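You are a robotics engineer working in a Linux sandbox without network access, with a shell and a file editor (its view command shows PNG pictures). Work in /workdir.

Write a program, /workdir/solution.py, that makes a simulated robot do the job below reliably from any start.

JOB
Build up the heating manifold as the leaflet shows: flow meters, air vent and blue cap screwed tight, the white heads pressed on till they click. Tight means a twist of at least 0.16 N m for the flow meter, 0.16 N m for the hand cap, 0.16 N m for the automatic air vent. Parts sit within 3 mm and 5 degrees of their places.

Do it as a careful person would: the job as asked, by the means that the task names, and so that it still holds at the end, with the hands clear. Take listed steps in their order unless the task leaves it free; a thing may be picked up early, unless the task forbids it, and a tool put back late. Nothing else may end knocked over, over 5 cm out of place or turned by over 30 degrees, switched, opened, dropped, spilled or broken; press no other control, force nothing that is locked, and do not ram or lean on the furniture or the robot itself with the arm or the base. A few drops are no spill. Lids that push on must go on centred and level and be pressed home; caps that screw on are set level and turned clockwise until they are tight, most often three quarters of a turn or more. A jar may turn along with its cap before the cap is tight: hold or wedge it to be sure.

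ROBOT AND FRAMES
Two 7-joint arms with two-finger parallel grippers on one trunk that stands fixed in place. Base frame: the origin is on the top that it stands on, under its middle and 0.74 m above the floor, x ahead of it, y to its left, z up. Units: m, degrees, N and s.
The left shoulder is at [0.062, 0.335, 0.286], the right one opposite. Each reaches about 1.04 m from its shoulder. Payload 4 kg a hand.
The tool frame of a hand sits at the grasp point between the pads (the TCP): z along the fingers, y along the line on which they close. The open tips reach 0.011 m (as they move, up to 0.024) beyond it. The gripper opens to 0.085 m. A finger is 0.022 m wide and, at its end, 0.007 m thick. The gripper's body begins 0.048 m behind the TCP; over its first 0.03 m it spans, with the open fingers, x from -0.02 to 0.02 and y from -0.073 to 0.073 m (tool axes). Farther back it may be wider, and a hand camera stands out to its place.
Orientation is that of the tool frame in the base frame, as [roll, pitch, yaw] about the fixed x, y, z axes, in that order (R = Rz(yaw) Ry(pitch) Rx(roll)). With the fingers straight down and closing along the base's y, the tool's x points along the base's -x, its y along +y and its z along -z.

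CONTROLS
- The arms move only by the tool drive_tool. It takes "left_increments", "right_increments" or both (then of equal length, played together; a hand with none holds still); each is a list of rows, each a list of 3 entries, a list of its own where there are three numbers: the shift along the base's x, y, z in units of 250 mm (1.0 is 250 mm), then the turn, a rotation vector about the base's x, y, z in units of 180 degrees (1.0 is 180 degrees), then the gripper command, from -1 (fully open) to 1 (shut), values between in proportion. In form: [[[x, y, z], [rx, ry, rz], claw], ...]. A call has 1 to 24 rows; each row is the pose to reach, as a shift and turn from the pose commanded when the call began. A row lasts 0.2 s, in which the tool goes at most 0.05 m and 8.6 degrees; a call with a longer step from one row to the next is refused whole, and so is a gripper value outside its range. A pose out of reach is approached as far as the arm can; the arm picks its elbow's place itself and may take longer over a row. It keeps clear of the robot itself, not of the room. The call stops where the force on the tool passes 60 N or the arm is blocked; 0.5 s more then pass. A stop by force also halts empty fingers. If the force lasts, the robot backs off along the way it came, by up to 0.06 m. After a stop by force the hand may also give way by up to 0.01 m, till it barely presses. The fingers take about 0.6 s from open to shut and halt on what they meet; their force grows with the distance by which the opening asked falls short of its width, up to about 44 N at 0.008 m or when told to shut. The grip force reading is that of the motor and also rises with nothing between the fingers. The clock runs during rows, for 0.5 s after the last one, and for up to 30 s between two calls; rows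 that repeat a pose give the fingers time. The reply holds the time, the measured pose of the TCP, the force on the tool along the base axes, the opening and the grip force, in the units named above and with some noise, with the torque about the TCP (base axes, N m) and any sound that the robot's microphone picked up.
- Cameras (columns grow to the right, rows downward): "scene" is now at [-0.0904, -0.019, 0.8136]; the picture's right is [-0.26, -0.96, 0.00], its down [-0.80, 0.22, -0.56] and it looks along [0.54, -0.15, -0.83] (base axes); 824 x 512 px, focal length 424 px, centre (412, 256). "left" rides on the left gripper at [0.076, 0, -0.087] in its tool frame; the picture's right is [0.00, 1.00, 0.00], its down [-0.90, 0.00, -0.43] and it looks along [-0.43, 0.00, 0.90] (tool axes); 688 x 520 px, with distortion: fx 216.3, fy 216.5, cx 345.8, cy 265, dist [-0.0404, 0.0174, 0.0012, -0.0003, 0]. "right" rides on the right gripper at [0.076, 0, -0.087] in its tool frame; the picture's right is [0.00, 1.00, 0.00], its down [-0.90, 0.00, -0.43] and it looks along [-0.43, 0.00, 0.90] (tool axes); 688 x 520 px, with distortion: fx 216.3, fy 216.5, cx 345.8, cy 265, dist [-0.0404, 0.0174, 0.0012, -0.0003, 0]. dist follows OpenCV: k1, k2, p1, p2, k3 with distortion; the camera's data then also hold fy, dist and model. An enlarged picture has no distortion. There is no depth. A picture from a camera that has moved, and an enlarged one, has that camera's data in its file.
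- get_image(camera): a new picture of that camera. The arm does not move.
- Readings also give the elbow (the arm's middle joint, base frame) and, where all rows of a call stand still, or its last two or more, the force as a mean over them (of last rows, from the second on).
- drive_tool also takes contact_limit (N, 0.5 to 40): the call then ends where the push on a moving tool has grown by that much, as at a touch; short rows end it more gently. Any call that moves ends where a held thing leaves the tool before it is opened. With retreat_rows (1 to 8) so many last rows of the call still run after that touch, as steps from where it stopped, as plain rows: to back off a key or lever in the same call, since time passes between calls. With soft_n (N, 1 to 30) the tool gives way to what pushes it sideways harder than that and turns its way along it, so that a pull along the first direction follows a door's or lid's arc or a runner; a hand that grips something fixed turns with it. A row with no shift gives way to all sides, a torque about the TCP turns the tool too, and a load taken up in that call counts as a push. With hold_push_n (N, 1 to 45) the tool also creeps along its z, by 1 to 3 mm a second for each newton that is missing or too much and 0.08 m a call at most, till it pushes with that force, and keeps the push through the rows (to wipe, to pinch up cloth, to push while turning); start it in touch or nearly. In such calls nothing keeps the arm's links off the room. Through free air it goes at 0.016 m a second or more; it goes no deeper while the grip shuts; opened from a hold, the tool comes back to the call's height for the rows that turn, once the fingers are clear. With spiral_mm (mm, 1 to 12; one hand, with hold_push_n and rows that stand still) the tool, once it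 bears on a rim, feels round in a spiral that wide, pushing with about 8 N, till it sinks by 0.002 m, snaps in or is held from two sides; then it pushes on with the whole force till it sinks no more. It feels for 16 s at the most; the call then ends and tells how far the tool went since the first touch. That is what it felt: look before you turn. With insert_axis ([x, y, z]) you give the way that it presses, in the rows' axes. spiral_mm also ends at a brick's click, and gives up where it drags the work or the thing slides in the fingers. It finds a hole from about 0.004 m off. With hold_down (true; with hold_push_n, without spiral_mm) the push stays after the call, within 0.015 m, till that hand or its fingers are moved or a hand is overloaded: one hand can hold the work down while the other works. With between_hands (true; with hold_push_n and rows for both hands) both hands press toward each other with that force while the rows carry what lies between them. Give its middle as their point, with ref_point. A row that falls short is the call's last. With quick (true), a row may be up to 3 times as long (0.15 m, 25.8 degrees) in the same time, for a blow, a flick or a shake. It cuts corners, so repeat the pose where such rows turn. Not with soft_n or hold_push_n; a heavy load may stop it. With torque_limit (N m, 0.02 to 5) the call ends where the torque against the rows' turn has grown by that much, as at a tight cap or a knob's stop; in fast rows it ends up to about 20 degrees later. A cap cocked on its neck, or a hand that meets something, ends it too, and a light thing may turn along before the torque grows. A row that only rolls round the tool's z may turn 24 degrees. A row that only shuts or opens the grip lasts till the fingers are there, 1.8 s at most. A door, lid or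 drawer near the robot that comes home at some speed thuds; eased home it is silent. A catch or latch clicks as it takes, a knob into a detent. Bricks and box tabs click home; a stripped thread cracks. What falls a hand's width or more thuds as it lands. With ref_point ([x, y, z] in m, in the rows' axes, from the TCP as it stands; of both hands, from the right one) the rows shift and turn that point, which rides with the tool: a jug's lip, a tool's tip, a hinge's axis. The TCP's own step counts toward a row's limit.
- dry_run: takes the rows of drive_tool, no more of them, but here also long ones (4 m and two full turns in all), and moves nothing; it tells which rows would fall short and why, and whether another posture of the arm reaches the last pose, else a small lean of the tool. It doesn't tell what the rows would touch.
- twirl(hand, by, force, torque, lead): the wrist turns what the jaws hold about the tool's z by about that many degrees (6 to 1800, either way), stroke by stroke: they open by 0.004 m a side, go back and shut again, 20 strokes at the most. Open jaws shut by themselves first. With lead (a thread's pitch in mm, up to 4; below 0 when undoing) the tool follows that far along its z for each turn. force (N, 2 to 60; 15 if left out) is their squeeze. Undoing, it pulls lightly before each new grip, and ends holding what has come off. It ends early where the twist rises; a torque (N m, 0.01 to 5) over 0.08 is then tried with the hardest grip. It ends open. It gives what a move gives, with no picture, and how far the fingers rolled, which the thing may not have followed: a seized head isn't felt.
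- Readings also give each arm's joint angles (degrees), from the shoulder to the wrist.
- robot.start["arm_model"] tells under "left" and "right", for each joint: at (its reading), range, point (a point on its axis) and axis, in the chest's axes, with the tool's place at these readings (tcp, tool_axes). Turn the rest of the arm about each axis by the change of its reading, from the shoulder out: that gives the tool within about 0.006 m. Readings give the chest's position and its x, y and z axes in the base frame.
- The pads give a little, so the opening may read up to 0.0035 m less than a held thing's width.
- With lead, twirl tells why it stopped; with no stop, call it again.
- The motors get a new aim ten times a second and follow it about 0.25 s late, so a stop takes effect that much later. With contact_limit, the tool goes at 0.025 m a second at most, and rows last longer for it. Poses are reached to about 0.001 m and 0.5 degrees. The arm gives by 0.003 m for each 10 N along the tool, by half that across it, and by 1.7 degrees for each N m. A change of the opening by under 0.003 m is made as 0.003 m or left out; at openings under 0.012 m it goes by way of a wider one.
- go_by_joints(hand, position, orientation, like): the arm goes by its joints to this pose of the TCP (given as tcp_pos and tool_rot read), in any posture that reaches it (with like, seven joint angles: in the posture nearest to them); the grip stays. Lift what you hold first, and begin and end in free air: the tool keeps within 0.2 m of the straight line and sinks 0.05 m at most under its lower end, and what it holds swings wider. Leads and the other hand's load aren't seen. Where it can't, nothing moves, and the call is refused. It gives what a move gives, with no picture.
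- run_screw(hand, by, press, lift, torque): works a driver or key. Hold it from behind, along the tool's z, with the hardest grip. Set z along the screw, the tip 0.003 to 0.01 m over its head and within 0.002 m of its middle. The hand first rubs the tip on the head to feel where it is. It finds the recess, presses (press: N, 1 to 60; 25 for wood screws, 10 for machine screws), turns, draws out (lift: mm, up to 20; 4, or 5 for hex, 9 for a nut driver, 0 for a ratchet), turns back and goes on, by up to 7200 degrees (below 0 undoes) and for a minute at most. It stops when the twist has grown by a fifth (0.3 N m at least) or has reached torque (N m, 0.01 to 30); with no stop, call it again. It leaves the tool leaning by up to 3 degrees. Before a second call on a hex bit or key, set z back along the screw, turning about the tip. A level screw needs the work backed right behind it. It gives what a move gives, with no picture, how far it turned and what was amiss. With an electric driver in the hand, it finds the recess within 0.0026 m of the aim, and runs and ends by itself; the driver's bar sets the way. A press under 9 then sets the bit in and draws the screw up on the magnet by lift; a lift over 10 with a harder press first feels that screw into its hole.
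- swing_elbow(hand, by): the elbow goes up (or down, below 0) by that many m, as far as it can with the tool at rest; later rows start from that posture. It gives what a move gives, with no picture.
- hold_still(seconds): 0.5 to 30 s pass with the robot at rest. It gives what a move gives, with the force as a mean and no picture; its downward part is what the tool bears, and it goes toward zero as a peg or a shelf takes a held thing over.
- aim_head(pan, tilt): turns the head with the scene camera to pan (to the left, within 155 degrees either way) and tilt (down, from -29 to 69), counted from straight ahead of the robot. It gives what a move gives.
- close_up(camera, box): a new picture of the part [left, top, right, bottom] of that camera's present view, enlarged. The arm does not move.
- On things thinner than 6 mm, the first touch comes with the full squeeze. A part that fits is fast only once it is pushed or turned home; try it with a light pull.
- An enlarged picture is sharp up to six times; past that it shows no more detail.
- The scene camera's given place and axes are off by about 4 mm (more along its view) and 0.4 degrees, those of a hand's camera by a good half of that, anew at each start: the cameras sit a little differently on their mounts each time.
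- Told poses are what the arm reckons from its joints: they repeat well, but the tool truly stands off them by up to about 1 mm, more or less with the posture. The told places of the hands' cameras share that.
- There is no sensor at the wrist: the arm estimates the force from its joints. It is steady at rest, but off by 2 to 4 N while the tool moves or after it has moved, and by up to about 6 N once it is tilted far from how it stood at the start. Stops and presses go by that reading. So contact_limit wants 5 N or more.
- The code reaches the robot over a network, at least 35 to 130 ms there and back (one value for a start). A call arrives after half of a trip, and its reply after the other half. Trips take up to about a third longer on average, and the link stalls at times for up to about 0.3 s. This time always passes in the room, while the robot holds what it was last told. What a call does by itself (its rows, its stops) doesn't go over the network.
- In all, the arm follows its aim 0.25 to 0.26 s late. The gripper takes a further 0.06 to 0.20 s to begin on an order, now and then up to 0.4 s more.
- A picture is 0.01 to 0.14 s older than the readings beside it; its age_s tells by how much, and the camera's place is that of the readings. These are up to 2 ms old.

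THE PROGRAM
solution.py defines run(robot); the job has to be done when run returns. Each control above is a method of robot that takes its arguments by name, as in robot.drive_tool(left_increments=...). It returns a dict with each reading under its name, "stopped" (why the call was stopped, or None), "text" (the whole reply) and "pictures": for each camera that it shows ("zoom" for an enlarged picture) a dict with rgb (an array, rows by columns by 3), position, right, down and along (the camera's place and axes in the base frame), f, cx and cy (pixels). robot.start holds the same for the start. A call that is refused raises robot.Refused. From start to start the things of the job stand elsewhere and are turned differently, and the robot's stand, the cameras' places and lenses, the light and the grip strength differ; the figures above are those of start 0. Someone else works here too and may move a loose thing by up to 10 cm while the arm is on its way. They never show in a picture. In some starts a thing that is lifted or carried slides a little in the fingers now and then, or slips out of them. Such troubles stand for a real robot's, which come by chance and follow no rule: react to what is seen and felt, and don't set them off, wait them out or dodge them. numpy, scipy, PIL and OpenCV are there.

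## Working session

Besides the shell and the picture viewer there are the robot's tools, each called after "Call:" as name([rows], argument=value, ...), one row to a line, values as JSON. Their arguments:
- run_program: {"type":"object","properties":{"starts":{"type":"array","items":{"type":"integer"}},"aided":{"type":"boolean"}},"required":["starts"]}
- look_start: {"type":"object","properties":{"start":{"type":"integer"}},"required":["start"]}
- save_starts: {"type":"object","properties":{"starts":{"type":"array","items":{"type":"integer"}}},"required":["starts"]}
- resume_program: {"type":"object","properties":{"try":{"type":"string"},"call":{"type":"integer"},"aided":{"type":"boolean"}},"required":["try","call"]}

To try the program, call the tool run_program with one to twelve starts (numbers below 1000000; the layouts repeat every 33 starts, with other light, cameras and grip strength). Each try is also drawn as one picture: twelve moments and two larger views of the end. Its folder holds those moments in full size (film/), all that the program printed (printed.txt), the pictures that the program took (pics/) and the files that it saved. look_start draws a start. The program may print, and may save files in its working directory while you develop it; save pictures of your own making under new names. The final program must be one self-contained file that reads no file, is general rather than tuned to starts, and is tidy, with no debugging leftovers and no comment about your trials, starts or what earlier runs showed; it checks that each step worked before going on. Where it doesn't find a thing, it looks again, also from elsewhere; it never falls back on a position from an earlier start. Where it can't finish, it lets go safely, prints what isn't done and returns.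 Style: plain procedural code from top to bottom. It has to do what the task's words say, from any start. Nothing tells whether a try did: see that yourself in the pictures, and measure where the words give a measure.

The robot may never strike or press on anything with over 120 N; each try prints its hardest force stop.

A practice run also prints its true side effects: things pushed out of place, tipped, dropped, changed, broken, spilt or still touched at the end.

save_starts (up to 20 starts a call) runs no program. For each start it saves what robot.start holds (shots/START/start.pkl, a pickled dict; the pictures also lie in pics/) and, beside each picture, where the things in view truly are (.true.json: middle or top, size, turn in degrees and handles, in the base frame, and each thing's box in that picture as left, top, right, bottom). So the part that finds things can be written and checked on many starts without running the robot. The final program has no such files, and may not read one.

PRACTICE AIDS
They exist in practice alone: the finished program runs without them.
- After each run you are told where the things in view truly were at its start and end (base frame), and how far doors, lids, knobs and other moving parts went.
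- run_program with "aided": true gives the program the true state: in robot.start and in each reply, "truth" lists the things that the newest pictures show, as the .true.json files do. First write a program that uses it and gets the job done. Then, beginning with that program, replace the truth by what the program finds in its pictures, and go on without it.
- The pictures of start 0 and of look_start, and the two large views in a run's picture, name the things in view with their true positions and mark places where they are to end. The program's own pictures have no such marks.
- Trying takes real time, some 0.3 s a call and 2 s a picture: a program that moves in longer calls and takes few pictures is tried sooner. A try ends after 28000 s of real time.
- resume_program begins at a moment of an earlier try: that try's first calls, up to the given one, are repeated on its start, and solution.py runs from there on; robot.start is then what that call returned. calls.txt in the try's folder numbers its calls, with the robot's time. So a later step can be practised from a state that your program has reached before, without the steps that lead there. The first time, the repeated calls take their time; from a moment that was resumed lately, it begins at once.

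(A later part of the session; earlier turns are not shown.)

Call:
run_program(starts=[12,16,18,19,20,21,22,23], aided=true)

```text
start 12: the program ran to its end; ended at 2861 s after 1382 calls; force stops 0; side effects: none; picture: runs/042_start12/film.png
truly, at the start (base frame, m): heating manifold middle [0.524, -0.12, 0.053], turned 0.0 degrees; seat bush middle [0.34, -0.189, 0.009], turned -68.0 degrees; lock ring middle [0.348, -0.306, 0.006], turned -135.0 degrees; valve insert middle [0.522, -0.237, 0.011], turned 33.0 degrees; seat bush middle [0.319, -0.373, 0.009], turned 60.0 degrees; lock ring middle [0.646, -0.309, 0.006], turned -180.0 degrees; valve insert middle [0.701, -0.093, 0.011], turned -176.0 degrees; seat bush middle [0.268, -0.241, 0.009], turned 12.0 degrees; lock ring middle [0.282, -0.316, 0.006], turned -11.0 degrees; valve insert middle [0.457, -0.337, 0.011], turned -40.0 degrees; dial thermometer middle [0.799, -0.201, 0.016], turned -80.0 degrees; flow meter middle [0.534, -0.321, 0.013], turned -101.0 degrees; flow meter middle [0.338, -0.085, 0.013], turned -2.0 degrees; flow meter middle [0.276, -0.15, 0.013], turned 91.0 degrees; actuator head middle [0.434, -0.265, 0.019], turned 174.0 degrees; actuator head middle [0.662, -0.373, 0.019], turned 52.0 degrees
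truly, at the end (base frame, m): heating manifold middle [0.524, -0.12, 0.053], turned 0.0 degrees; seat bush middle [0.461, -0.08, 0.098], turned -70.0 degrees; lock ring middle [0.348, -0.306, 0.006], turned -135.0 degrees; valve insert middle [0.522, -0.237, 0.011], turned 33.0 degrees; seat bush middle [0.587, -0.253, 0.008], turned 151.0 degrees; lock ring middle [0.646, -0.309, 0.006], turned -180.0 degrees; valve insert middle [0.701, -0.093, 0.011], turned -176.0 degrees; seat bush middle [0.518, -0.08, 0.098], turned 125.0 degrees; lock ring middle [0.282, -0.316, 0.006], turned -11.0 degrees; valve insert middle [0.457, -0.337, 0.011], turned -40.0 degrees; dial thermometer middle [0.799, -0.201, 0.016], turned -80.0 degrees; flow meter middle [0.534, -0.321, 0.013], turned -101.0 degrees; flow meter middle [0.338, -0.085, 0.013], turned -2.0 degrees; flow meter middle [0.276, -0.15, 0.013], turned 91.0 degrees; actuator head middle [0.434, -0.265, 0.019], turned 174.0 degrees; actuator head middle [0.662, -0.373, 0.019], turned 52.0 degrees
seat bush on red port 2: the seat bush slipped out
seat bush on red port 3: the seat bush can't be taken upright
seat bush on red port 3: the seat bush can't be taken upright
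seat bush on red port 3: the seat bush can't be taken upright
seat bush on red port 3: the seat bush can't be taken upright
seat bush on red port 3: the seat bush can't be taken upright
seat bush on red port 3: the seat bush can't be taken upright
seat bush on red port 3: the seat bush can't be taken upright
seat bush on red port 3: the seat bush can't be taken upright
seat bush on red port 3: the seat bush can't be taken upright
seat bush on red port 3: the seat bush can't be taken upright
Stopped: it did not work in several tries
Not done: seat bush on red port 3
Not done: flow meter on red port 1
Not done: flow meter on red port 2
Not done: flow meter on red port 3
Not done: lock ring on red port 1
Not done: lock ring on red port 2
Not done: lock ring on red port 3
Not done: air vent on red port 4
Not done: valve insert on blue port 1
Not done: valve insert on blue port 2
Not done: valve insert on blue port 3
Not done: hand cap on blue port 2
Not done: actuator head on blue port 1
Not done: actuator head on blue port 3
Not done: thermometer on blue port 4

start 16: the program ran to its end; ended at 1535 s after 575 calls; force stops 0; side effects: none; picture: runs/042_start16/film.png
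truly, at the start (base frame, m): heating manifold middle [0.474, -0.17, 0.053], turned 0.0 degrees; seat bush middle [0.222, -0.375, 0.009], turned 59.0 degrees; lock ring middle [0.32, -0.356, 0.006], turned 8.0 degrees; valve insert middle [0.568, -0.28, 0.011], turned -162.0 degrees; seat bush middle [0.208, -0.419, 0.009], turned -61.0 degrees; lock ring middle [0.329, -0.29, 0.006], turned -95.0 degrees; valve insert middle [0.405, -0.37, 0.011], turned -122.0 degrees; seat bush middle [0.631, -0.4, 0.009], turned -49.0 degrees; lock ring middle [0.5, -0.3, 0.006], turned 70.0 degrees; valve insert middle [0.494, -0.357, 0.011], turned 99.0 degrees; dial thermometer middle [0.692, -0.315, 0.016], turned 146.0 degrees; flow meter middle [0.391, -0.297, 0.013], turned -77.0 degrees; flow meter middle [0.247, -0.287, 0.013], turned -179.0 degrees; flow meter middle [0.244, -0.132, 0.013], turned 40.0 degrees; actuator head middle [0.566, -0.354, 0.019], turned 56.0 degrees; actuator head middle [0.743, -0.214, 0.019], turned 73.0 degrees
truly, at the end (base frame, m): heating manifold middle [0.474, -0.17, 0.053], turned 0.0 degrees; lock ring middle [0.526, -0.13, 0.123], turned 14.0 degrees; valve insert middle [0.469, -0.21, 0.073], turned -162.0 degrees; lock ring middle [0.469, -0.13, 0.123], turned -90.0 degrees; valve insert middle [0.526, -0.21, 0.073], turned -120.0 degrees; seat bush middle [0.41, -0.13, 0.098], turned -43.0 degrees; lock ring middle [0.41, -0.13, 0.123], turned 74.0 degrees; valve insert middle [0.41, -0.21, 0.073], turned 100.0 degrees; dial thermometer middle [0.585, -0.209, 0.078], turned 155.0 degrees; flow meter middle [0.41, -0.13, 0.126], turned -73.0 degrees; flow meter middle [0.468, -0.13, 0.126], turned -146.0 degrees; flow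 meter middle [0.526, -0.13, 0.126], turned -74.0 degrees; actuator head middle [0.478, -0.167, 0.032], turned -88.0 degrees; actuator head middle [0.526, -0.21, 0.097], turned -136.0 degrees; hand cap middle [0.468, -0.21, 0.087], turned 148.0 degrees; automatic air vent middle [0.584, -0.13, 0.129], turned -72.0 degrees

start 18: the program ran to its end; ended at 1518 s after 600 calls; force stops 0; side effects: none; picture: runs/042_start18/film.png
truly, at the start (base frame, m): heating manifold middle [0.524, -0.12, 0.053], turned 0.0 degrees; seat bush middle [0.456, -0.277, 0.009], turned 56.0 degrees; lock ring middle [0.259, -0.319, 0.006], turned -33.0 degrees; valve insert middle [0.744, -0.317, 0.011], turned -53.0 degrees; seat bush middle [0.259, -0.071, 0.009], turned 83.0 degrees; lock ring middle [0.463, -0.366, 0.006], turned 167.0 degrees; seat bush middle [0.511, -0.367, 0.009], turned 23.0 degrees; lock ring middle [0.325, -0.2, 0.006], turned 23.0 degrees; valve insert middle [0.7, -0.245, 0.011], turned -147.0 degrees; dial thermometer middle [0.794, -0.115, 0.016], turned -35.0 degrees; flow meter middle [0.289, -0.269, 0.013], turned -64.0 degrees; flow meter middle [0.375, -0.302, 0.013], turned -64.0 degrees; flow meter middle [0.391, -0.371, 0.013], turned -179.0 degrees; actuator head middle [0.333, -0.109, 0.019], turned -144.0 degrees; actuator head middle [0.533, -0.306, 0.019], turned 14.0 degrees; hand cap middle [0.569, -0.245, 0.014], turned 73.0 degrees
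truly, at the end (base frame, m): heating manifold middle [0.524, -0.12, 0.053], turned 0.0 degrees; seat bush middle [0.46, -0.08, 0.098], turned 62.0 degrees; lock ring middle [0.575, -0.079, 0.123], turned -35.0 degrees; valve insert middle [0.576, -0.16, 0.073], turned -49.0 degrees; seat bush middle [0.576, -0.079, 0.098], turned 84.0 degrees; lock ring middle [0.46, -0.081, 0.123], turned 173.0 degrees; seat bush middle [0.518, -0.08, 0.098], turned 29.0 degrees; lock ring middle [0.517, -0.08, 0.123], turned 23.0 degrees; valve insert middle [0.518, -0.16, 0.073], turned -135.0 degrees; dial thermometer middle [0.635, -0.159, 0.078], turned -60.0 degrees; flow meter middle [0.517, -0.08, 0.126], turned -88.0 degrees; flow meter middle [0.459, -0.081, 0.126], turned -130.0 degrees; flow meter middle [0.575, -0.08, 0.126], turned -34.0 degrees; actuator head middle [0.577, -0.159, 0.098], turned -64.0 degrees; actuator head middle [0.46, -0.161, 0.097], turned -84.0 degrees; hand cap middle [0.518, -0.16, 0.087], turned 78.0 degrees

start 19: the program ran to its end; ended at 1502 s after 592 calls; force stops 0; side effects: none; picture: runs/042_start19/film.png
truly, at the start (base frame, m): heating manifold middle [0.524, -0.12, 0.053], turned 0.0 degrees; seat bush middle [0.521, -0.297, 0.009], turned -99.0 degrees; lock ring middle [0.327, -0.344, 0.006], turned 106.0 degrees; valve insert middle [0.418, -0.238, 0.011], turned 151.0 degrees; seat bush middle [0.416, -0.32, 0.009], turned -62.0 degrees; lock ring middle [0.536, -0.346, 0.006], turned 142.0 degrees; valve insert middle [0.377, -0.353, 0.011], turned 169.0 degrees; seat bush middle [0.462, -0.311, 0.009], turned 128.0 degrees; lock ring middle [0.326, -0.102, 0.006], turned -89.0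 degrees; valve insert middle [0.57, -0.26, 0.011], turned 115.0 degrees; dial thermometer middle [0.804, -0.168, 0.016], turned -107.0 degrees; flow meter middle [0.359, -0.237, 0.013], turned -90.0 degrees; flow meter middle [0.487, -0.248, 0.013], turned -84.0 degrees; flow meter middle [0.296, -0.195, 0.013], turned 171.0 degrees; actuator head middle [0.767, -0.095, 0.019], turned -170.0 degrees; actuator head middle [0.64, -0.275, 0.019], turned -49.0 degrees
truly, at the end (base frame, m): heating manifold middle [0.526, -0.116, 0.053], turned 1.0 degrees; seat bush middle [0.462, -0.077, 0.098], turned -93.0 degrees; lock ring middle [0.577, -0.075, 0.123], turned 112.0 degrees; valve insert middle [0.521, -0.156, 0.073], turned 154.0 degrees; seat bush middle [0.578, -0.075, 0.098], turned -57.0 degrees; lock ring middle [0.461, -0.078, 0.123], turned 149.0 degrees; valve insert middle [0.58, -0.154, 0.073], turned 168.0 degrees; seat bush middle [0.52, -0.076, 0.098], turned 134.0 degrees; lock ring middle [0.519, -0.076, 0.123], turned -91.0 degrees; valve insert middle [0.463, -0.158, 0.073], turned 114.0 degrees; dial thermometer middle [0.638, -0.153, 0.078], turned -129.0 degrees; flow meter middle [0.577, -0.075, 0.126], turned -51.0 degrees; flow meter middle [0.461, -0.078, 0.126], turned -63.0 degrees; flow meter middle [0.519, -0.076, 0.126], turned -13.0 degrees; actuator head middle [0.579, -0.155, 0.097], turned -106.0 degrees; actuator head middle [0.463, -0.158, 0.097], turned -116.0 degrees
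flow meter on red port 3: the flow meter came off

start 20: the program ran to its end; ended at 1468 s after 572 calls; force stops 0; side effects: none; picture: runs/042_start20/film.png
truly, at the start (base frame, m): heating manifold middle [0.574, -0.17, 0.053], turned 0.0 degrees; seat bush middle [0.736, -0.265, 0.009], turned 132.0 degrees; lock ring middle [0.499, -0.375, 0.006], turned 7.0 degrees; valve insert middle [0.668, -0.417, 0.011], turned 100.0 degrees; seat bush middle [0.491, -0.302, 0.009], turned 123.0 degrees; lock ring middle [0.333, -0.384, 0.006], turned 22.0 degrees; valve insert middle [0.865, -0.136, 0.011], turned -173.0 degrees; seat bush middle [0.348, -0.164, 0.009], turned -82.0 degrees; lock ring middle [0.399, -0.181, 0.006], turned 132.0 degrees; valve insert middle [0.839, -0.223, 0.011], turned -82.0 degrees; dial thermometer middle [0.751, -0.339, 0.016], turned -145.0 degrees; flow meter middle [0.589, -0.324, 0.013], turned 138.0 degrees; flow meter middle [0.576, -0.406, 0.013], turned 58.0 degrees; flow meter middle [0.318, -0.265, 0.013], turned 86.0 degrees; actuator head middle [0.406, -0.331, 0.019], turned -146.0 degrees; actuator head middle [0.807, -0.126, 0.019], turned -177.0 degrees
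truly, at the end (base frame, m): heating manifold middle [0.574, -0.17, 0.053], turned 0.0 degrees; lock ring middle [0.51, -0.13, 0.123], turned 12.0 degrees; valve insert middle [0.51, -0.21, 0.073], turned 99.0 degrees; seat bush middle [0.511, -0.13, 0.098], turned 128.0 degrees; lock ring middle [0.627, -0.13, 0.123], turned 29.0 degrees; valve insert middle [0.626, -0.21, 0.073], turned -108.0 degrees; seat bush middle [0.627, -0.13, 0.098], turned -62.0 degrees; lock ring middle [0.569, -0.13, 0.123], turned 134.0 degrees; dial thermometer middle [0.685, -0.21, 0.078], turned -98.0 degrees; flow meter middle [0.568, -0.13, 0.126], turned -103.0 degrees; flow meter middle [0.626, -0.13, 0.126], turned -95.0 degrees; flow meter middle [0.51, -0.13, 0.126], turned -74.0 degrees; actuator head middle [0.51, -0.21, 0.097], turned -52.0 degrees; actuator head middle [0.627, -0.21, 0.097], turned -127.0 degrees; hand cap middle [0.568, -0.21, 0.087], turned 18.0 degrees; automatic air vent middle [0.684, -0.13, 0.129], turned -91.0 degrees

start 21: the program ran to its end; ended at 1421 s after 557 calls; force stops 0; side effects: none; picture: runs/042_start21/film.png
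truly, at the start (base frame, m): heating manifold middle [0.474, -0.22, 0.053], turned 0.0 degrees; seat bush middle [0.251, -0.457, 0.009], turned 38.0 degrees; lock ring middle [0.396, -0.414, 0.006], turned 179.0 degrees; valve insert middle [0.35, -0.472, 0.011], turned 12.0 degrees; lock ring middle [0.395, -0.344, 0.006], turned 3.0 degrees; valve insert middle [0.292, -0.317, 0.011], turned -43.0 degrees; seat bush middle [0.236, -0.415, 0.009], turned 5.0 degrees; lock ring middle [0.245, -0.127, 0.006], turned -54.0 degrees; valve insert middle [0.667, -0.241, 0.011], turned 72.0 degrees; dial thermometer middle [0.677, -0.441, 0.016], turned -121.0 degrees; flow meter middle [0.326, -0.384, 0.013], turned 74.0 degrees; flow meter middle [0.235, -0.3, 0.013], turned -24.0 degrees; flow meter middle [0.578, -0.366, 0.013], turned 116.0 degrees; actuator head middle [0.485, -0.36, 0.019], turned -77.0 degrees; actuator head middle [0.778, -0.32, 0.019], turned -97.0 degrees; hand cap middle [0.645, -0.342, 0.014], turned -10.0 degrees
truly, at the end (base frame, m): heating manifold middle [0.474, -0.221, 0.053], turned 0.0 degrees; seat bush middle [0.468, -0.18, 0.098], turned 36.0 degrees; lock ring middle [0.468, -0.181, 0.123], turned -173.0 degrees; valve insert middle [0.35, -0.472, 0.011], turned 12.0 degrees; lock ring middle [0.41, -0.181, 0.123], turned 9.0 degrees; valve insert middle [0.292, -0.317, 0.011], turned -43.0 degrees; seat bush middle [0.526, -0.18, 0.098], turned 64.0 degrees; lock ring middle [0.245, -0.127, 0.006], turned -54.0 degrees; valve insert middle [0.667, -0.241, 0.011], turned 72.0 degrees; dial thermometer middle [0.677, -0.441, 0.016], turned -121.0 degrees; flow meter middle [0.526, -0.181, 0.126], turned -73.0 degrees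; flow meter middle [0.41, -0.181, 0.126], turned -68.0 degrees; flow meter middle [0.468, -0.181, 0.126], turned -90.0 degrees; actuator head middle [0.485, -0.36, 0.019], turned -77.0 degrees; actuator head middle [0.778, -0.32, 0.019], turned -97.0 degrees; hand cap middle [0.645, -0.342, 0.014], turned -10.0 degrees
lock ring on red port 3: no free way
lock ring on red port 3: no free way
lock ring on red port 3: no free way
lock ring on red port 3: no free way
lock ring on red port 3: no free way
lock ring on red port 3: no free way
lock ring on red port 3: no free way
lock ring on red port 3: no free way
lock ring on red port 3: no free way
lock ring on red port 3: no free way
Stopped: it did not work in several tries
Not done: lock ring on red port 3
Not done: air vent on red port 4
Not done: valve insert on blue port 1
Not done: valve insert on blue port 2
Not done: valve insert on blue port 3
Not done: hand cap on blue port 2
Not done: actuator head on blue port 1
Not done: actuator head on blue port 3
Not done: thermometer on blue port 4

start 22: the program ran to its end; ended at 1597 s after 598 calls; force stops 0; side effects: none; picture: runs/042_start22/film.png
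truly, at the start (base frame, m): heating manifold middle [0.582, -0.126, 0.053], turned -1.0 degrees; seat bush middle [0.33, -0.349, 0.009], turned -30.0 degrees; lock ring middle [0.35, -0.203, 0.006], turned 105.0 degrees; valve insert middle [0.535, -0.278, 0.011], turned 5.0 degrees; seat bush middle [0.527, -0.336, 0.009], turned -76.0 degrees; lock ring middle [0.289, -0.22, 0.006], turned -157.0 degrees; valve insert middle [0.817, -0.248, 0.011], turned 5.0 degrees; seat bush middle [0.405, -0.365, 0.009], turned -7.0 degrees; lock ring middle [0.692, -0.368, 0.006], turned -78.0 degrees; valve insert middle [0.691, -0.285, 0.011], turned 64.0 degrees; dial thermometer middle [0.825, -0.32, 0.016], turned 19.0 degrees; flow meter middle [0.381, -0.112, 0.013], turned 67.0 degrees; flow meter middle [0.468, -0.252, 0.013], turned -40.0 degrees; flow meter middle [0.298, -0.138, 0.013], turned -15.0 degrees; actuator head middle [0.609, -0.289, 0.019], turned -43.0 degrees; actuator head middle [0.754, -0.319, 0.019], turned -61.0 degrees
truly, at the end (base frame, m): heating manifold middle [0.582, -0.127, 0.053], turned -1.0 degrees; seat bush middle [0.635, -0.088, 0.098], turned -24.0 degrees; lock ring middle [0.577, -0.088, 0.123], turned 107.0 degrees; valve insert middle [0.517, -0.166, 0.073], turned -6.0 degrees; seat bush middle [0.519, -0.086, 0.098], turned -71.0 degrees; lock ring middle [0.635, -0.089, 0.123], turned 112.0 degrees; seat bush middle [0.577, -0.087, 0.098], turned -6.0 degrees; lock ring middle [0.518, -0.087, 0.123], turned -72.0 degrees; valve insert middle [0.574, -0.168, 0.073], turned 67.0 degrees; dial thermometer middle [0.691, -0.169, 0.078], turned -166.0 degrees; flow meter middle [0.576, -0.087, 0.126], turned -56.0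 degrees; flow meter middle [0.518, -0.086, 0.126], turned -55.0 degrees; flow meter middle [0.634, -0.088, 0.126], turned -42.0 degrees; actuator head middle [0.518, -0.166, 0.098], turned -116.0 degrees; actuator head middle [0.633, -0.168, 0.097], turned -136.0 degrees; hand cap middle [0.575, -0.167, 0.087], turned -101.0 degrees

start 23: the program ran to its end; ended at 1496 s after 567 calls; force stops 1, the hardest at 60 N; side effects: none; picture: runs/042_start23/film.png
truly, at the start (base frame, m): heating manifold middle [0.524, -0.12, 0.053], turned 0.0 degrees; seat bush middle [0.713, -0.293, 0.009], turned -152.0 degrees; lock ring middle [0.463, -0.238, 0.006], turned -158.0 degrees; valve insert middle [0.749, -0.345, 0.011], turned -103.0 degrees; seat bush middle [0.246, -0.245, 0.009], turned -172.0 degrees; lock ring middle [0.372, -0.26, 0.006], turned -10.0 degrees; valve insert middle [0.385, -0.326, 0.011], turned -128.0 degrees; seat bush middle [0.334, -0.379, 0.009], turned 83.0 degrees; lock ring middle [0.318, -0.073, 0.006], turned 119.0 degrees; valve insert middle [0.456, -0.29, 0.011], turned -139.0 degrees; dial thermometer middle [0.69, -0.357, 0.016], turned -21.0 degrees; flow meter middle [0.576, -0.289, 0.013], turned -133.0 degrees; flow meter middle [0.524, -0.364, 0.013], turned -136.0 degrees; flow meter middle [0.312, -0.273, 0.013], turned 112.0 degrees; actuator head middle [0.819, -0.192, 0.019], turned -7.0 degrees; actuator head middle [0.653, -0.276, 0.019], turned 38.0 degrees
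truly, at the end (base frame, m): heating manifold middle [0.524, -0.12, 0.053], turned 0.0 degrees; seat bush middle [0.46, -0.079, 0.098], turned -149.0 degrees; lock ring middle [0.46, -0.08, 0.123], turned -162.0 degrees; valve insert middle [0.518, -0.159, 0.073], turned -113.0 degrees; seat bush middle [0.576, -0.08, 0.098], turned 141.0 degrees; lock ring middle [0.518, -0.08, 0.123], turned -8.0 degrees; valve insert middle [0.576, -0.159, 0.073], turned -122.0 degrees; seat bush middle [0.518, -0.079, 0.098], turned 88.0 degrees; lock ring middle [0.575, -0.08, 0.123], turned 123.0 degrees; valve insert middle [0.46, -0.159, 0.073], turned -136.0 degrees; dial thermometer middle [0.634, -0.159, 0.078], turned 29.0 degrees; flow meter middle [0.46, -0.08, 0.126], turned -73.0 degrees; flow meter middle [0.518, -0.08, 0.126], turned -56.0 degrees; flow meter middle [0.576, -0.08, 0.126], turned -64.0 degrees; actuator head middle [0.576, -0.16, 0.097], turned -147.0 degrees; actuator head middle [0.46, -0.16, 0.097], turned -95.0 degrees
```

```bash
cd /workdir; grep -A32 "== ('actuator head', 'blue', 1" runs/042_start16/log.txt | cut -c1-200
```

```text
1373.0 == ('actuator head', 'blue', 1) call 480
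1375.8 port blue 1 origin [ 467.4 -170.8    0. ] truth-est [0.6 0.8 0. ]
1378.9 look head@[-232.   85.] t90 -> head@[-233.   85.] t90 m0.88 truth-est [0.5 0.9 0. ] tilt 90/90 pic 90
1378.9 grip then 0 w 38 cost 4.9 margin 9.8 gap 7 lean 50 call 484
1382.9    #487 drive contact=12 [ 560.7 -361.1   27.4] F [-0.5, -0.8, 3.7] w 0.0515  
1388.5 picked True w 0.038
1395.7    #492 drive contact=6 [ 563.7 -359.1   32.2] F [0.2, -1.3, 3.1] w 0.038 touch 
1403.1 set head@[-233.   90.] t0
1406.0 look head@[-233.   90.] t0 -> head@[-234.   89.] t0 m0.89 truth-est [0.6 0.7 0. ] tilt 0/0 pic 92
1406.0 grip then None w 38 cost 0.0 margin 32.1 gap 7 lean 0 call 496
1408.4    #499 drive contact=12 [ 564.3 -350.2   44.1] F [-0.1, -0.4, 1.9] w 0.0515  
1413.6 picked True w 0.038
1416.1 over port True in hand truth-est [0.6 0.3 0.3] tilt 0/0 pic 94
1416.1    #504 drive contact=7 [ 410.3 -210.5  123.5] F [1.3, -0.9, 1.5] w 0.038 touch 
1419.1    #505 drive hold_pu=40 [ 409.8 -210.6  118.2] F [-8.1, -3.5, 39.2] w 0.038  ['heard: snap']
1421.3 pushed in False True base-port [ 0.1  0.2 -7.2]
1426.6    #511 drive contact=7 [ 409.5 -209.7  145.2] F [-0.2, -1.1, 2.8] w 0.0 touch 
1429.5    #512 drive hold_pu=31.499999999999996 [ 409.5 -209.7  145.1] F [-6.7, -1.3, 32.5] w 0.0  
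1433.4 felt ('actuator head', 'blue', 1) [0.3 0.2]
1433.4 == ('actuator head', 'blue', 3) call 514
1434.4 port blue 3 origin [ 467.7 -170.6    0. ] truth-est [0.3 0.6 0. ]
1436.8 look head@[-56. 225.] t90 -> head@[-55. 226.] t90 m0.90 truth-est [-0.1  0.6  0. ] tilt 90/90 pic 96
1436.8 grip then 0 w 38 cost 5.3 margin 9.0 gap 7 lean 50 call 518
1441.7    #521 drive contact=12 [ 741.  -221.4   27.1] F [-1.0, -1.2, 3.6] w 0.052  
1447.1 picked True w 0.038
1454.5    #526 drive contact=6 [ 589.  -325.4   31.7] F [0.4, -0.7, 3.4] w 0.038 touch 
1462.0 set head@[-203.  120.] t0
1465.7 look head@[-203.  120.] t0 -> head@[-203.  120.] t0 m0.88 truth-est [0.9 1.2 0. ] tilt 0/0 pic 98
1465.7 grip then None w 38 cost 0.0 margin 32.1 gap 7 lean 0 call 530
1470.9    #533 drive contact=12 [ 595.4 -320.3   44.5] F [-0.2, -1.3, 1.8] w 0.0515  
1477.2 picked True w 0.0372
1479.0 over port True in hand truth-est [0.8 0.4 0.1] tilt 0/0 pic 100
1479.0    #538 drive contact=7 [ 526.7 -210.6  124.1] F [0.6, -0.2, 2.1] w 0.0372 touch 
```

```bash
cd /workdir && grep -A28 "== ('seat bush', 'red', 3" runs/042_start12/log.txt | cut -c1-170; echo; grep -A12 "== ('lock ring', 'red', 3" runs/042_start21/log.txt | cut -c1-170; echo; grep -B8 -A6 -E "stopped in row|passed 60" runs/042_start23/log.txt | cut -c1-200 | head -24; echo; grep -B7 -A8 "came off" runs/042_start19/log.txt | cut -c1-220
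```

```text
 259.3 == ('seat bush', 'red', 3) call 128
 260.8 port red 3 origin [ 517.4 -120.6    0. ] truth-est [0.6 0.6 0. ]
 264.0 look bush@[-398.   87.] t90 -> bush@[-399.   88.] t90 m0.62 truth-est [ 1.1 -1.2  0. ] tilt 90/90 pic 38
 264.0 grip then 90 w 16 cost 8.2 margin 9.6 gap 7 lean 0 call 132
 274.6    #136 drive contact=12 [ 451.  -305.3   25.8] F [1.0, 1.4, 0.5] w 0.0299  
 280.4 picked True w 0.0172
 284.4    #140 drive contact=6 [ 590.2 -254.7   26.1] F [-0.3, 1.0, 2.5] w 0.0168 touch 
 292.0 set bush@[-263.  135.] t90
 293.3 look bush@[-263.  135.] t90 -> bush@[-264.  135.] t90 m0.73 truth-est [ 1.3 -0.2  0. ] tilt 90/90 pic 40
 293.3 grip then 90 w 16 cost 10.0 margin 10.7 gap 7 lean 0 call 144
 298.3    #147 drive contact=12 [ 584.9 -254.4   26.3] F [0.5, 0.7, 1.5] w 0.0308  
 303.8 picked True w 0.0156
 308.3    #151 drive contact=6 [ 586.  -254.7   25.8] F [0.3, 0.7, 2.2] w 0.0156 touch 
 315.9 set bush@[-263.  135.] t90
 317.2 look bush@[-263.  135.] t90 -> bush@[-264.  134.] t90 m0.62 truth-est [ 0.4 -0.7  0. ] tilt 90/90 pic 42
 317.2 grip then 90 w 16 cost 13.0 margin 10.7 gap 7 lean 0 call 155
 321.7    #158 drive contact=12 [ 584.5 -255.2   25.7] F [0.2, 0.1, 2.0] w 0.0292  
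 327.4 picked True w 0.0168
 331.5    #162 drive contact=6 [ 585.8 -254.    26.2] F [-1.2, -0.2, 1.7] w 0.0168 touch 
 339.2 set bush@[-263.  135.] t90
 340.5 look bush@[-263.  135.] t90 -> bush@[-263.  136.] t90 m0.73 truth-est [ 1.1 -0.   0. ] tilt 90/90 pic 44
 340.5 grip then 90 w 16 cost 16.0 margin 10.7 gap 7 lean 0 call 166
 345.6    #169 drive contact=12 [ 585.7 -254.    25.4] F [1.5, 0.8, 1.4] w 0.0308  
 351.5 picked True w 0.0156
 355.8    #173 drive contact=6 [ 585.6 -254.4   26. ] F [-0.1, -0.7, 0.6] w 0.0156 touch 
 363.4 set bush@[-263.  135.] t90
 364.6 look bush@[-263.  135.] t90 -> bush@[-264.  136.] t90 m0.63 truth-est [ 0.5 -0.8  0. ] tilt 90/90 pic 46
 364.6 grip then 90 w 16 cost 19.0 margin 10.7 gap 7 lean 0 call 177
 369.6    #180 drive contact=12 [ 584.9 -253.3   25.6] F [-0.6, -0.6, 1.1] w 0.0292  

 908.7 == ('lock ring', 'red', 3) call 325
 909.7 port red 3 origin [ 467.3 -221.2    0. ] truth-est [0.7 0.2 0. ]
 913.6 look ring@[-555.  362.] t0 -> ring@[-555.  362.] t0 m0.93 truth-est [0.3 0.7 0. ] tilt 0/0 pic 64
 913.6 grip then 0 w 27 cost 8.9 margin 6.6 gap 7 lean 50 call 329
 919.9    #331 drive  [ 190.5 -107.9  206.3] F [-2.8, 2.4, -2.0] w 0.0407  ["right hand out of reach, approached as far as the arm can: row 9 (row 9: the arm would meet t
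 922.3 straighten [95.8, 22.1, -15.2, 128.6, 44.0, 74.3, 20.6]
 923.4    #333 go_by  [ 499.7 -300.   299.9] F [0.0, 2.3, -1.1] w 0.0407  
 928.2 FAILED no free way call 333 pic 64
 932.7 port red 3 origin [ 467.4 -220.8    0. ] truth-est [ 0.6 -0.2  0. ]
 948.8 survey 9 of 9 pic 73 head@[-22. 169.] t90; head@[-315.  129.] t90; ring@[-554.  362.] t0; insert@[-507.  173.] t0; insert@[-132.  248.] t0; insert@[-450.   17.] t0
 968.9 look ring@[-554.  362.] t0 -> ring@[-555.  362.] t0 m0.93 truth-est [0.3 0.6 0. ] tilt 0/0 pic 74
 968.9 grip then 0 w 27 cost 9.4 margin 6.6 gap 7 lean 50 call 354
 975.0    #356 drive  [ 189.8 -110.5  214.6] F [-1.8, 1.9, -3.3] w 0.0407  ["right hand out of reach, approached as far as the arm can: row 9 (row 9: the arm would meet t

 102.2 picked True w 0.016
 105.5 over port True in hand truth-est [ 0.7 -0.1  0.3] tilt 0/0 pic 18
 105.5    #45 drive contact=7 [459.9 -79.7 136.1] F [2.4, 0.5, -0.5] w 0.016 touch 
 108.5    #46 drive hold_pu=30 [460.  -80.  129.9] F [-4.6, -3.1, 29.8] w 0.016  
 110.6 pushed in False True base-port [ 0.8  0.4 -8.8]
 116.4    #53 drive contact=7 [460.  -79.8 138.3] F [0.0, 1.1, 2.5] w 0.0 touch 
 118.4    #54 drive contact=7 [460.1 -79.7 138.3] F [1.2, 1.4, 2.5] w 0.0 touch 
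 119.6    #55 drive hold_pu=31.499999999999996 [460.  -79.3 131.8] F [-4.3, -3.8, 27.5] w 0.0  
 121.8    #56 drive hold_pu=45 [459.6 -79.7 130.1] F [-1.1, 0.9, 2.6] w 0.0 stopped in row 2 (right hand): the force on the tool passed its limit at 60 N (the reading 
 123.6 felt ('seat bush', 'red', 1) [8.4 0.2]
 123.6 == ('seat bush', 'red', 2) call 57
 124.7 port red 2 origin [ 517.7 -120.2    0. ] truth-est [0.3 0.2 0. ]
 129.0 look bush@[-515.    9.] t0 -> bush@[-516.   10.] t0 m0.90 truth-est [0.8 0.5 0.5] tilt 0/0 pic 20
 129.0 grip then None w 16 cost 1.2 margin 17.7 gap 7 lean 0 call 61
 134.1    #64 drive contact=12 [ 333.3 -379.1   32.9] F [1.4, -0.2, 1.1] w 0.03  

 601.9 over port True in hand truth-est [ 0.2 -0.2 -0.4] tilt 1/0 pic 46
 601.9    #221 drive contact=7 [576.2 -77.8 130.2] F [2.8, -0.1, -0.2] w 0.0295 touch 
 604.6    #222 drive hold_pu=10 [577.3 -76.5 130.1] F [-1.0, -0.1, 10.4] w 0.0295  
 605.7    #223 drive hold_pu=10 [576.8 -76.8 129.3] F [-0.7, -1.5, 9.3] w 0.0295  
 613.9 fast True F [5.5, 1.6, -8.3] base-port [ 0.5  0.9 -3. ]
 615.5    #230 drive contact=12 [576.4 -78.3 140.5] F [0.7, -0.9, 1.1] w 0.0391  
 616.4    #231 twirl by=1800 force=15 torque=0.35 lead=1.5 [577.6 -75.1 146.2] F [2.8, -1.6, 0.4] w 0.0155 the grip shut on nothing ['fingers rolled: 30.0', 'strokes: 1']
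 634.6 FAILED the flow meter came off call 231 pic 46
 643.0 manifold again (array([ 0.5, -0.1,  0. ]), np.float64(1.4447868161816946))
 644.5 port red 3 origin [ 519.9 -115.9    0. ] truth-est [ 0.1 -1.3  0. ]
 647.3    #245 drive contact=7 [576.7 -74.2 180.8] F [0.7, -2.0, 0.7] w 0.0 touch 
 649.9    #246 drive contact=7 [576.7 -74.2 180.7] F [0.8, -2.1, 1.2] w 0.0 touch 
 652.1 felt ('flow meter', 'red', 3) [3.8 3.8]
 653.4    #249 drive contact=12 [576.7 -74.5 133.9] F [1.7, -2.2, -0.1] w 0.04  
 656.8    #250 twirl by=1800 force=15 torque=0.35 lead=1.5 [576.7 -74.5 130.9] F [2.4, -3.0, -0.6] w 0.0443 the twist at the wrist rose to the torque asked for ['fingers rolled: 901.0', 'strokes: 7']
 727.4    #251 twirl by=1800 force=15 torque=0.35 lead=1.5 [576.5 -74.  131. ] F [1.1, -3.0, -1.5] w 0.0443 the twist at the wrist rose to the torque asked for ['fingers rolled: 1.0', 'strokes: 2']
```

```bash
cd /workdir; ls; wc -l src/*; ls runs | tail -20
```

```text
dev
pics
runs
shots
solution.py
src
src_031
src_034
start0
states
  321 src/m1_model.py
  174 src/m2_motion.py
  231 src/m3_plan.py
   58 src/m4_see.py
  336 src/m5_parts.py
  168 src/m6_find.py
  471 src/m7_job.py
 1759 total
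037_start9
038_start10
038_start12
038_start13
038_start15
038_start2
038_start4
038_start5
038_start6
039_start12
040_start2
041_start2
042_start12
042_start16
042_start18
042_start19
042_start20
042_start21
042_start22
042_start23
```

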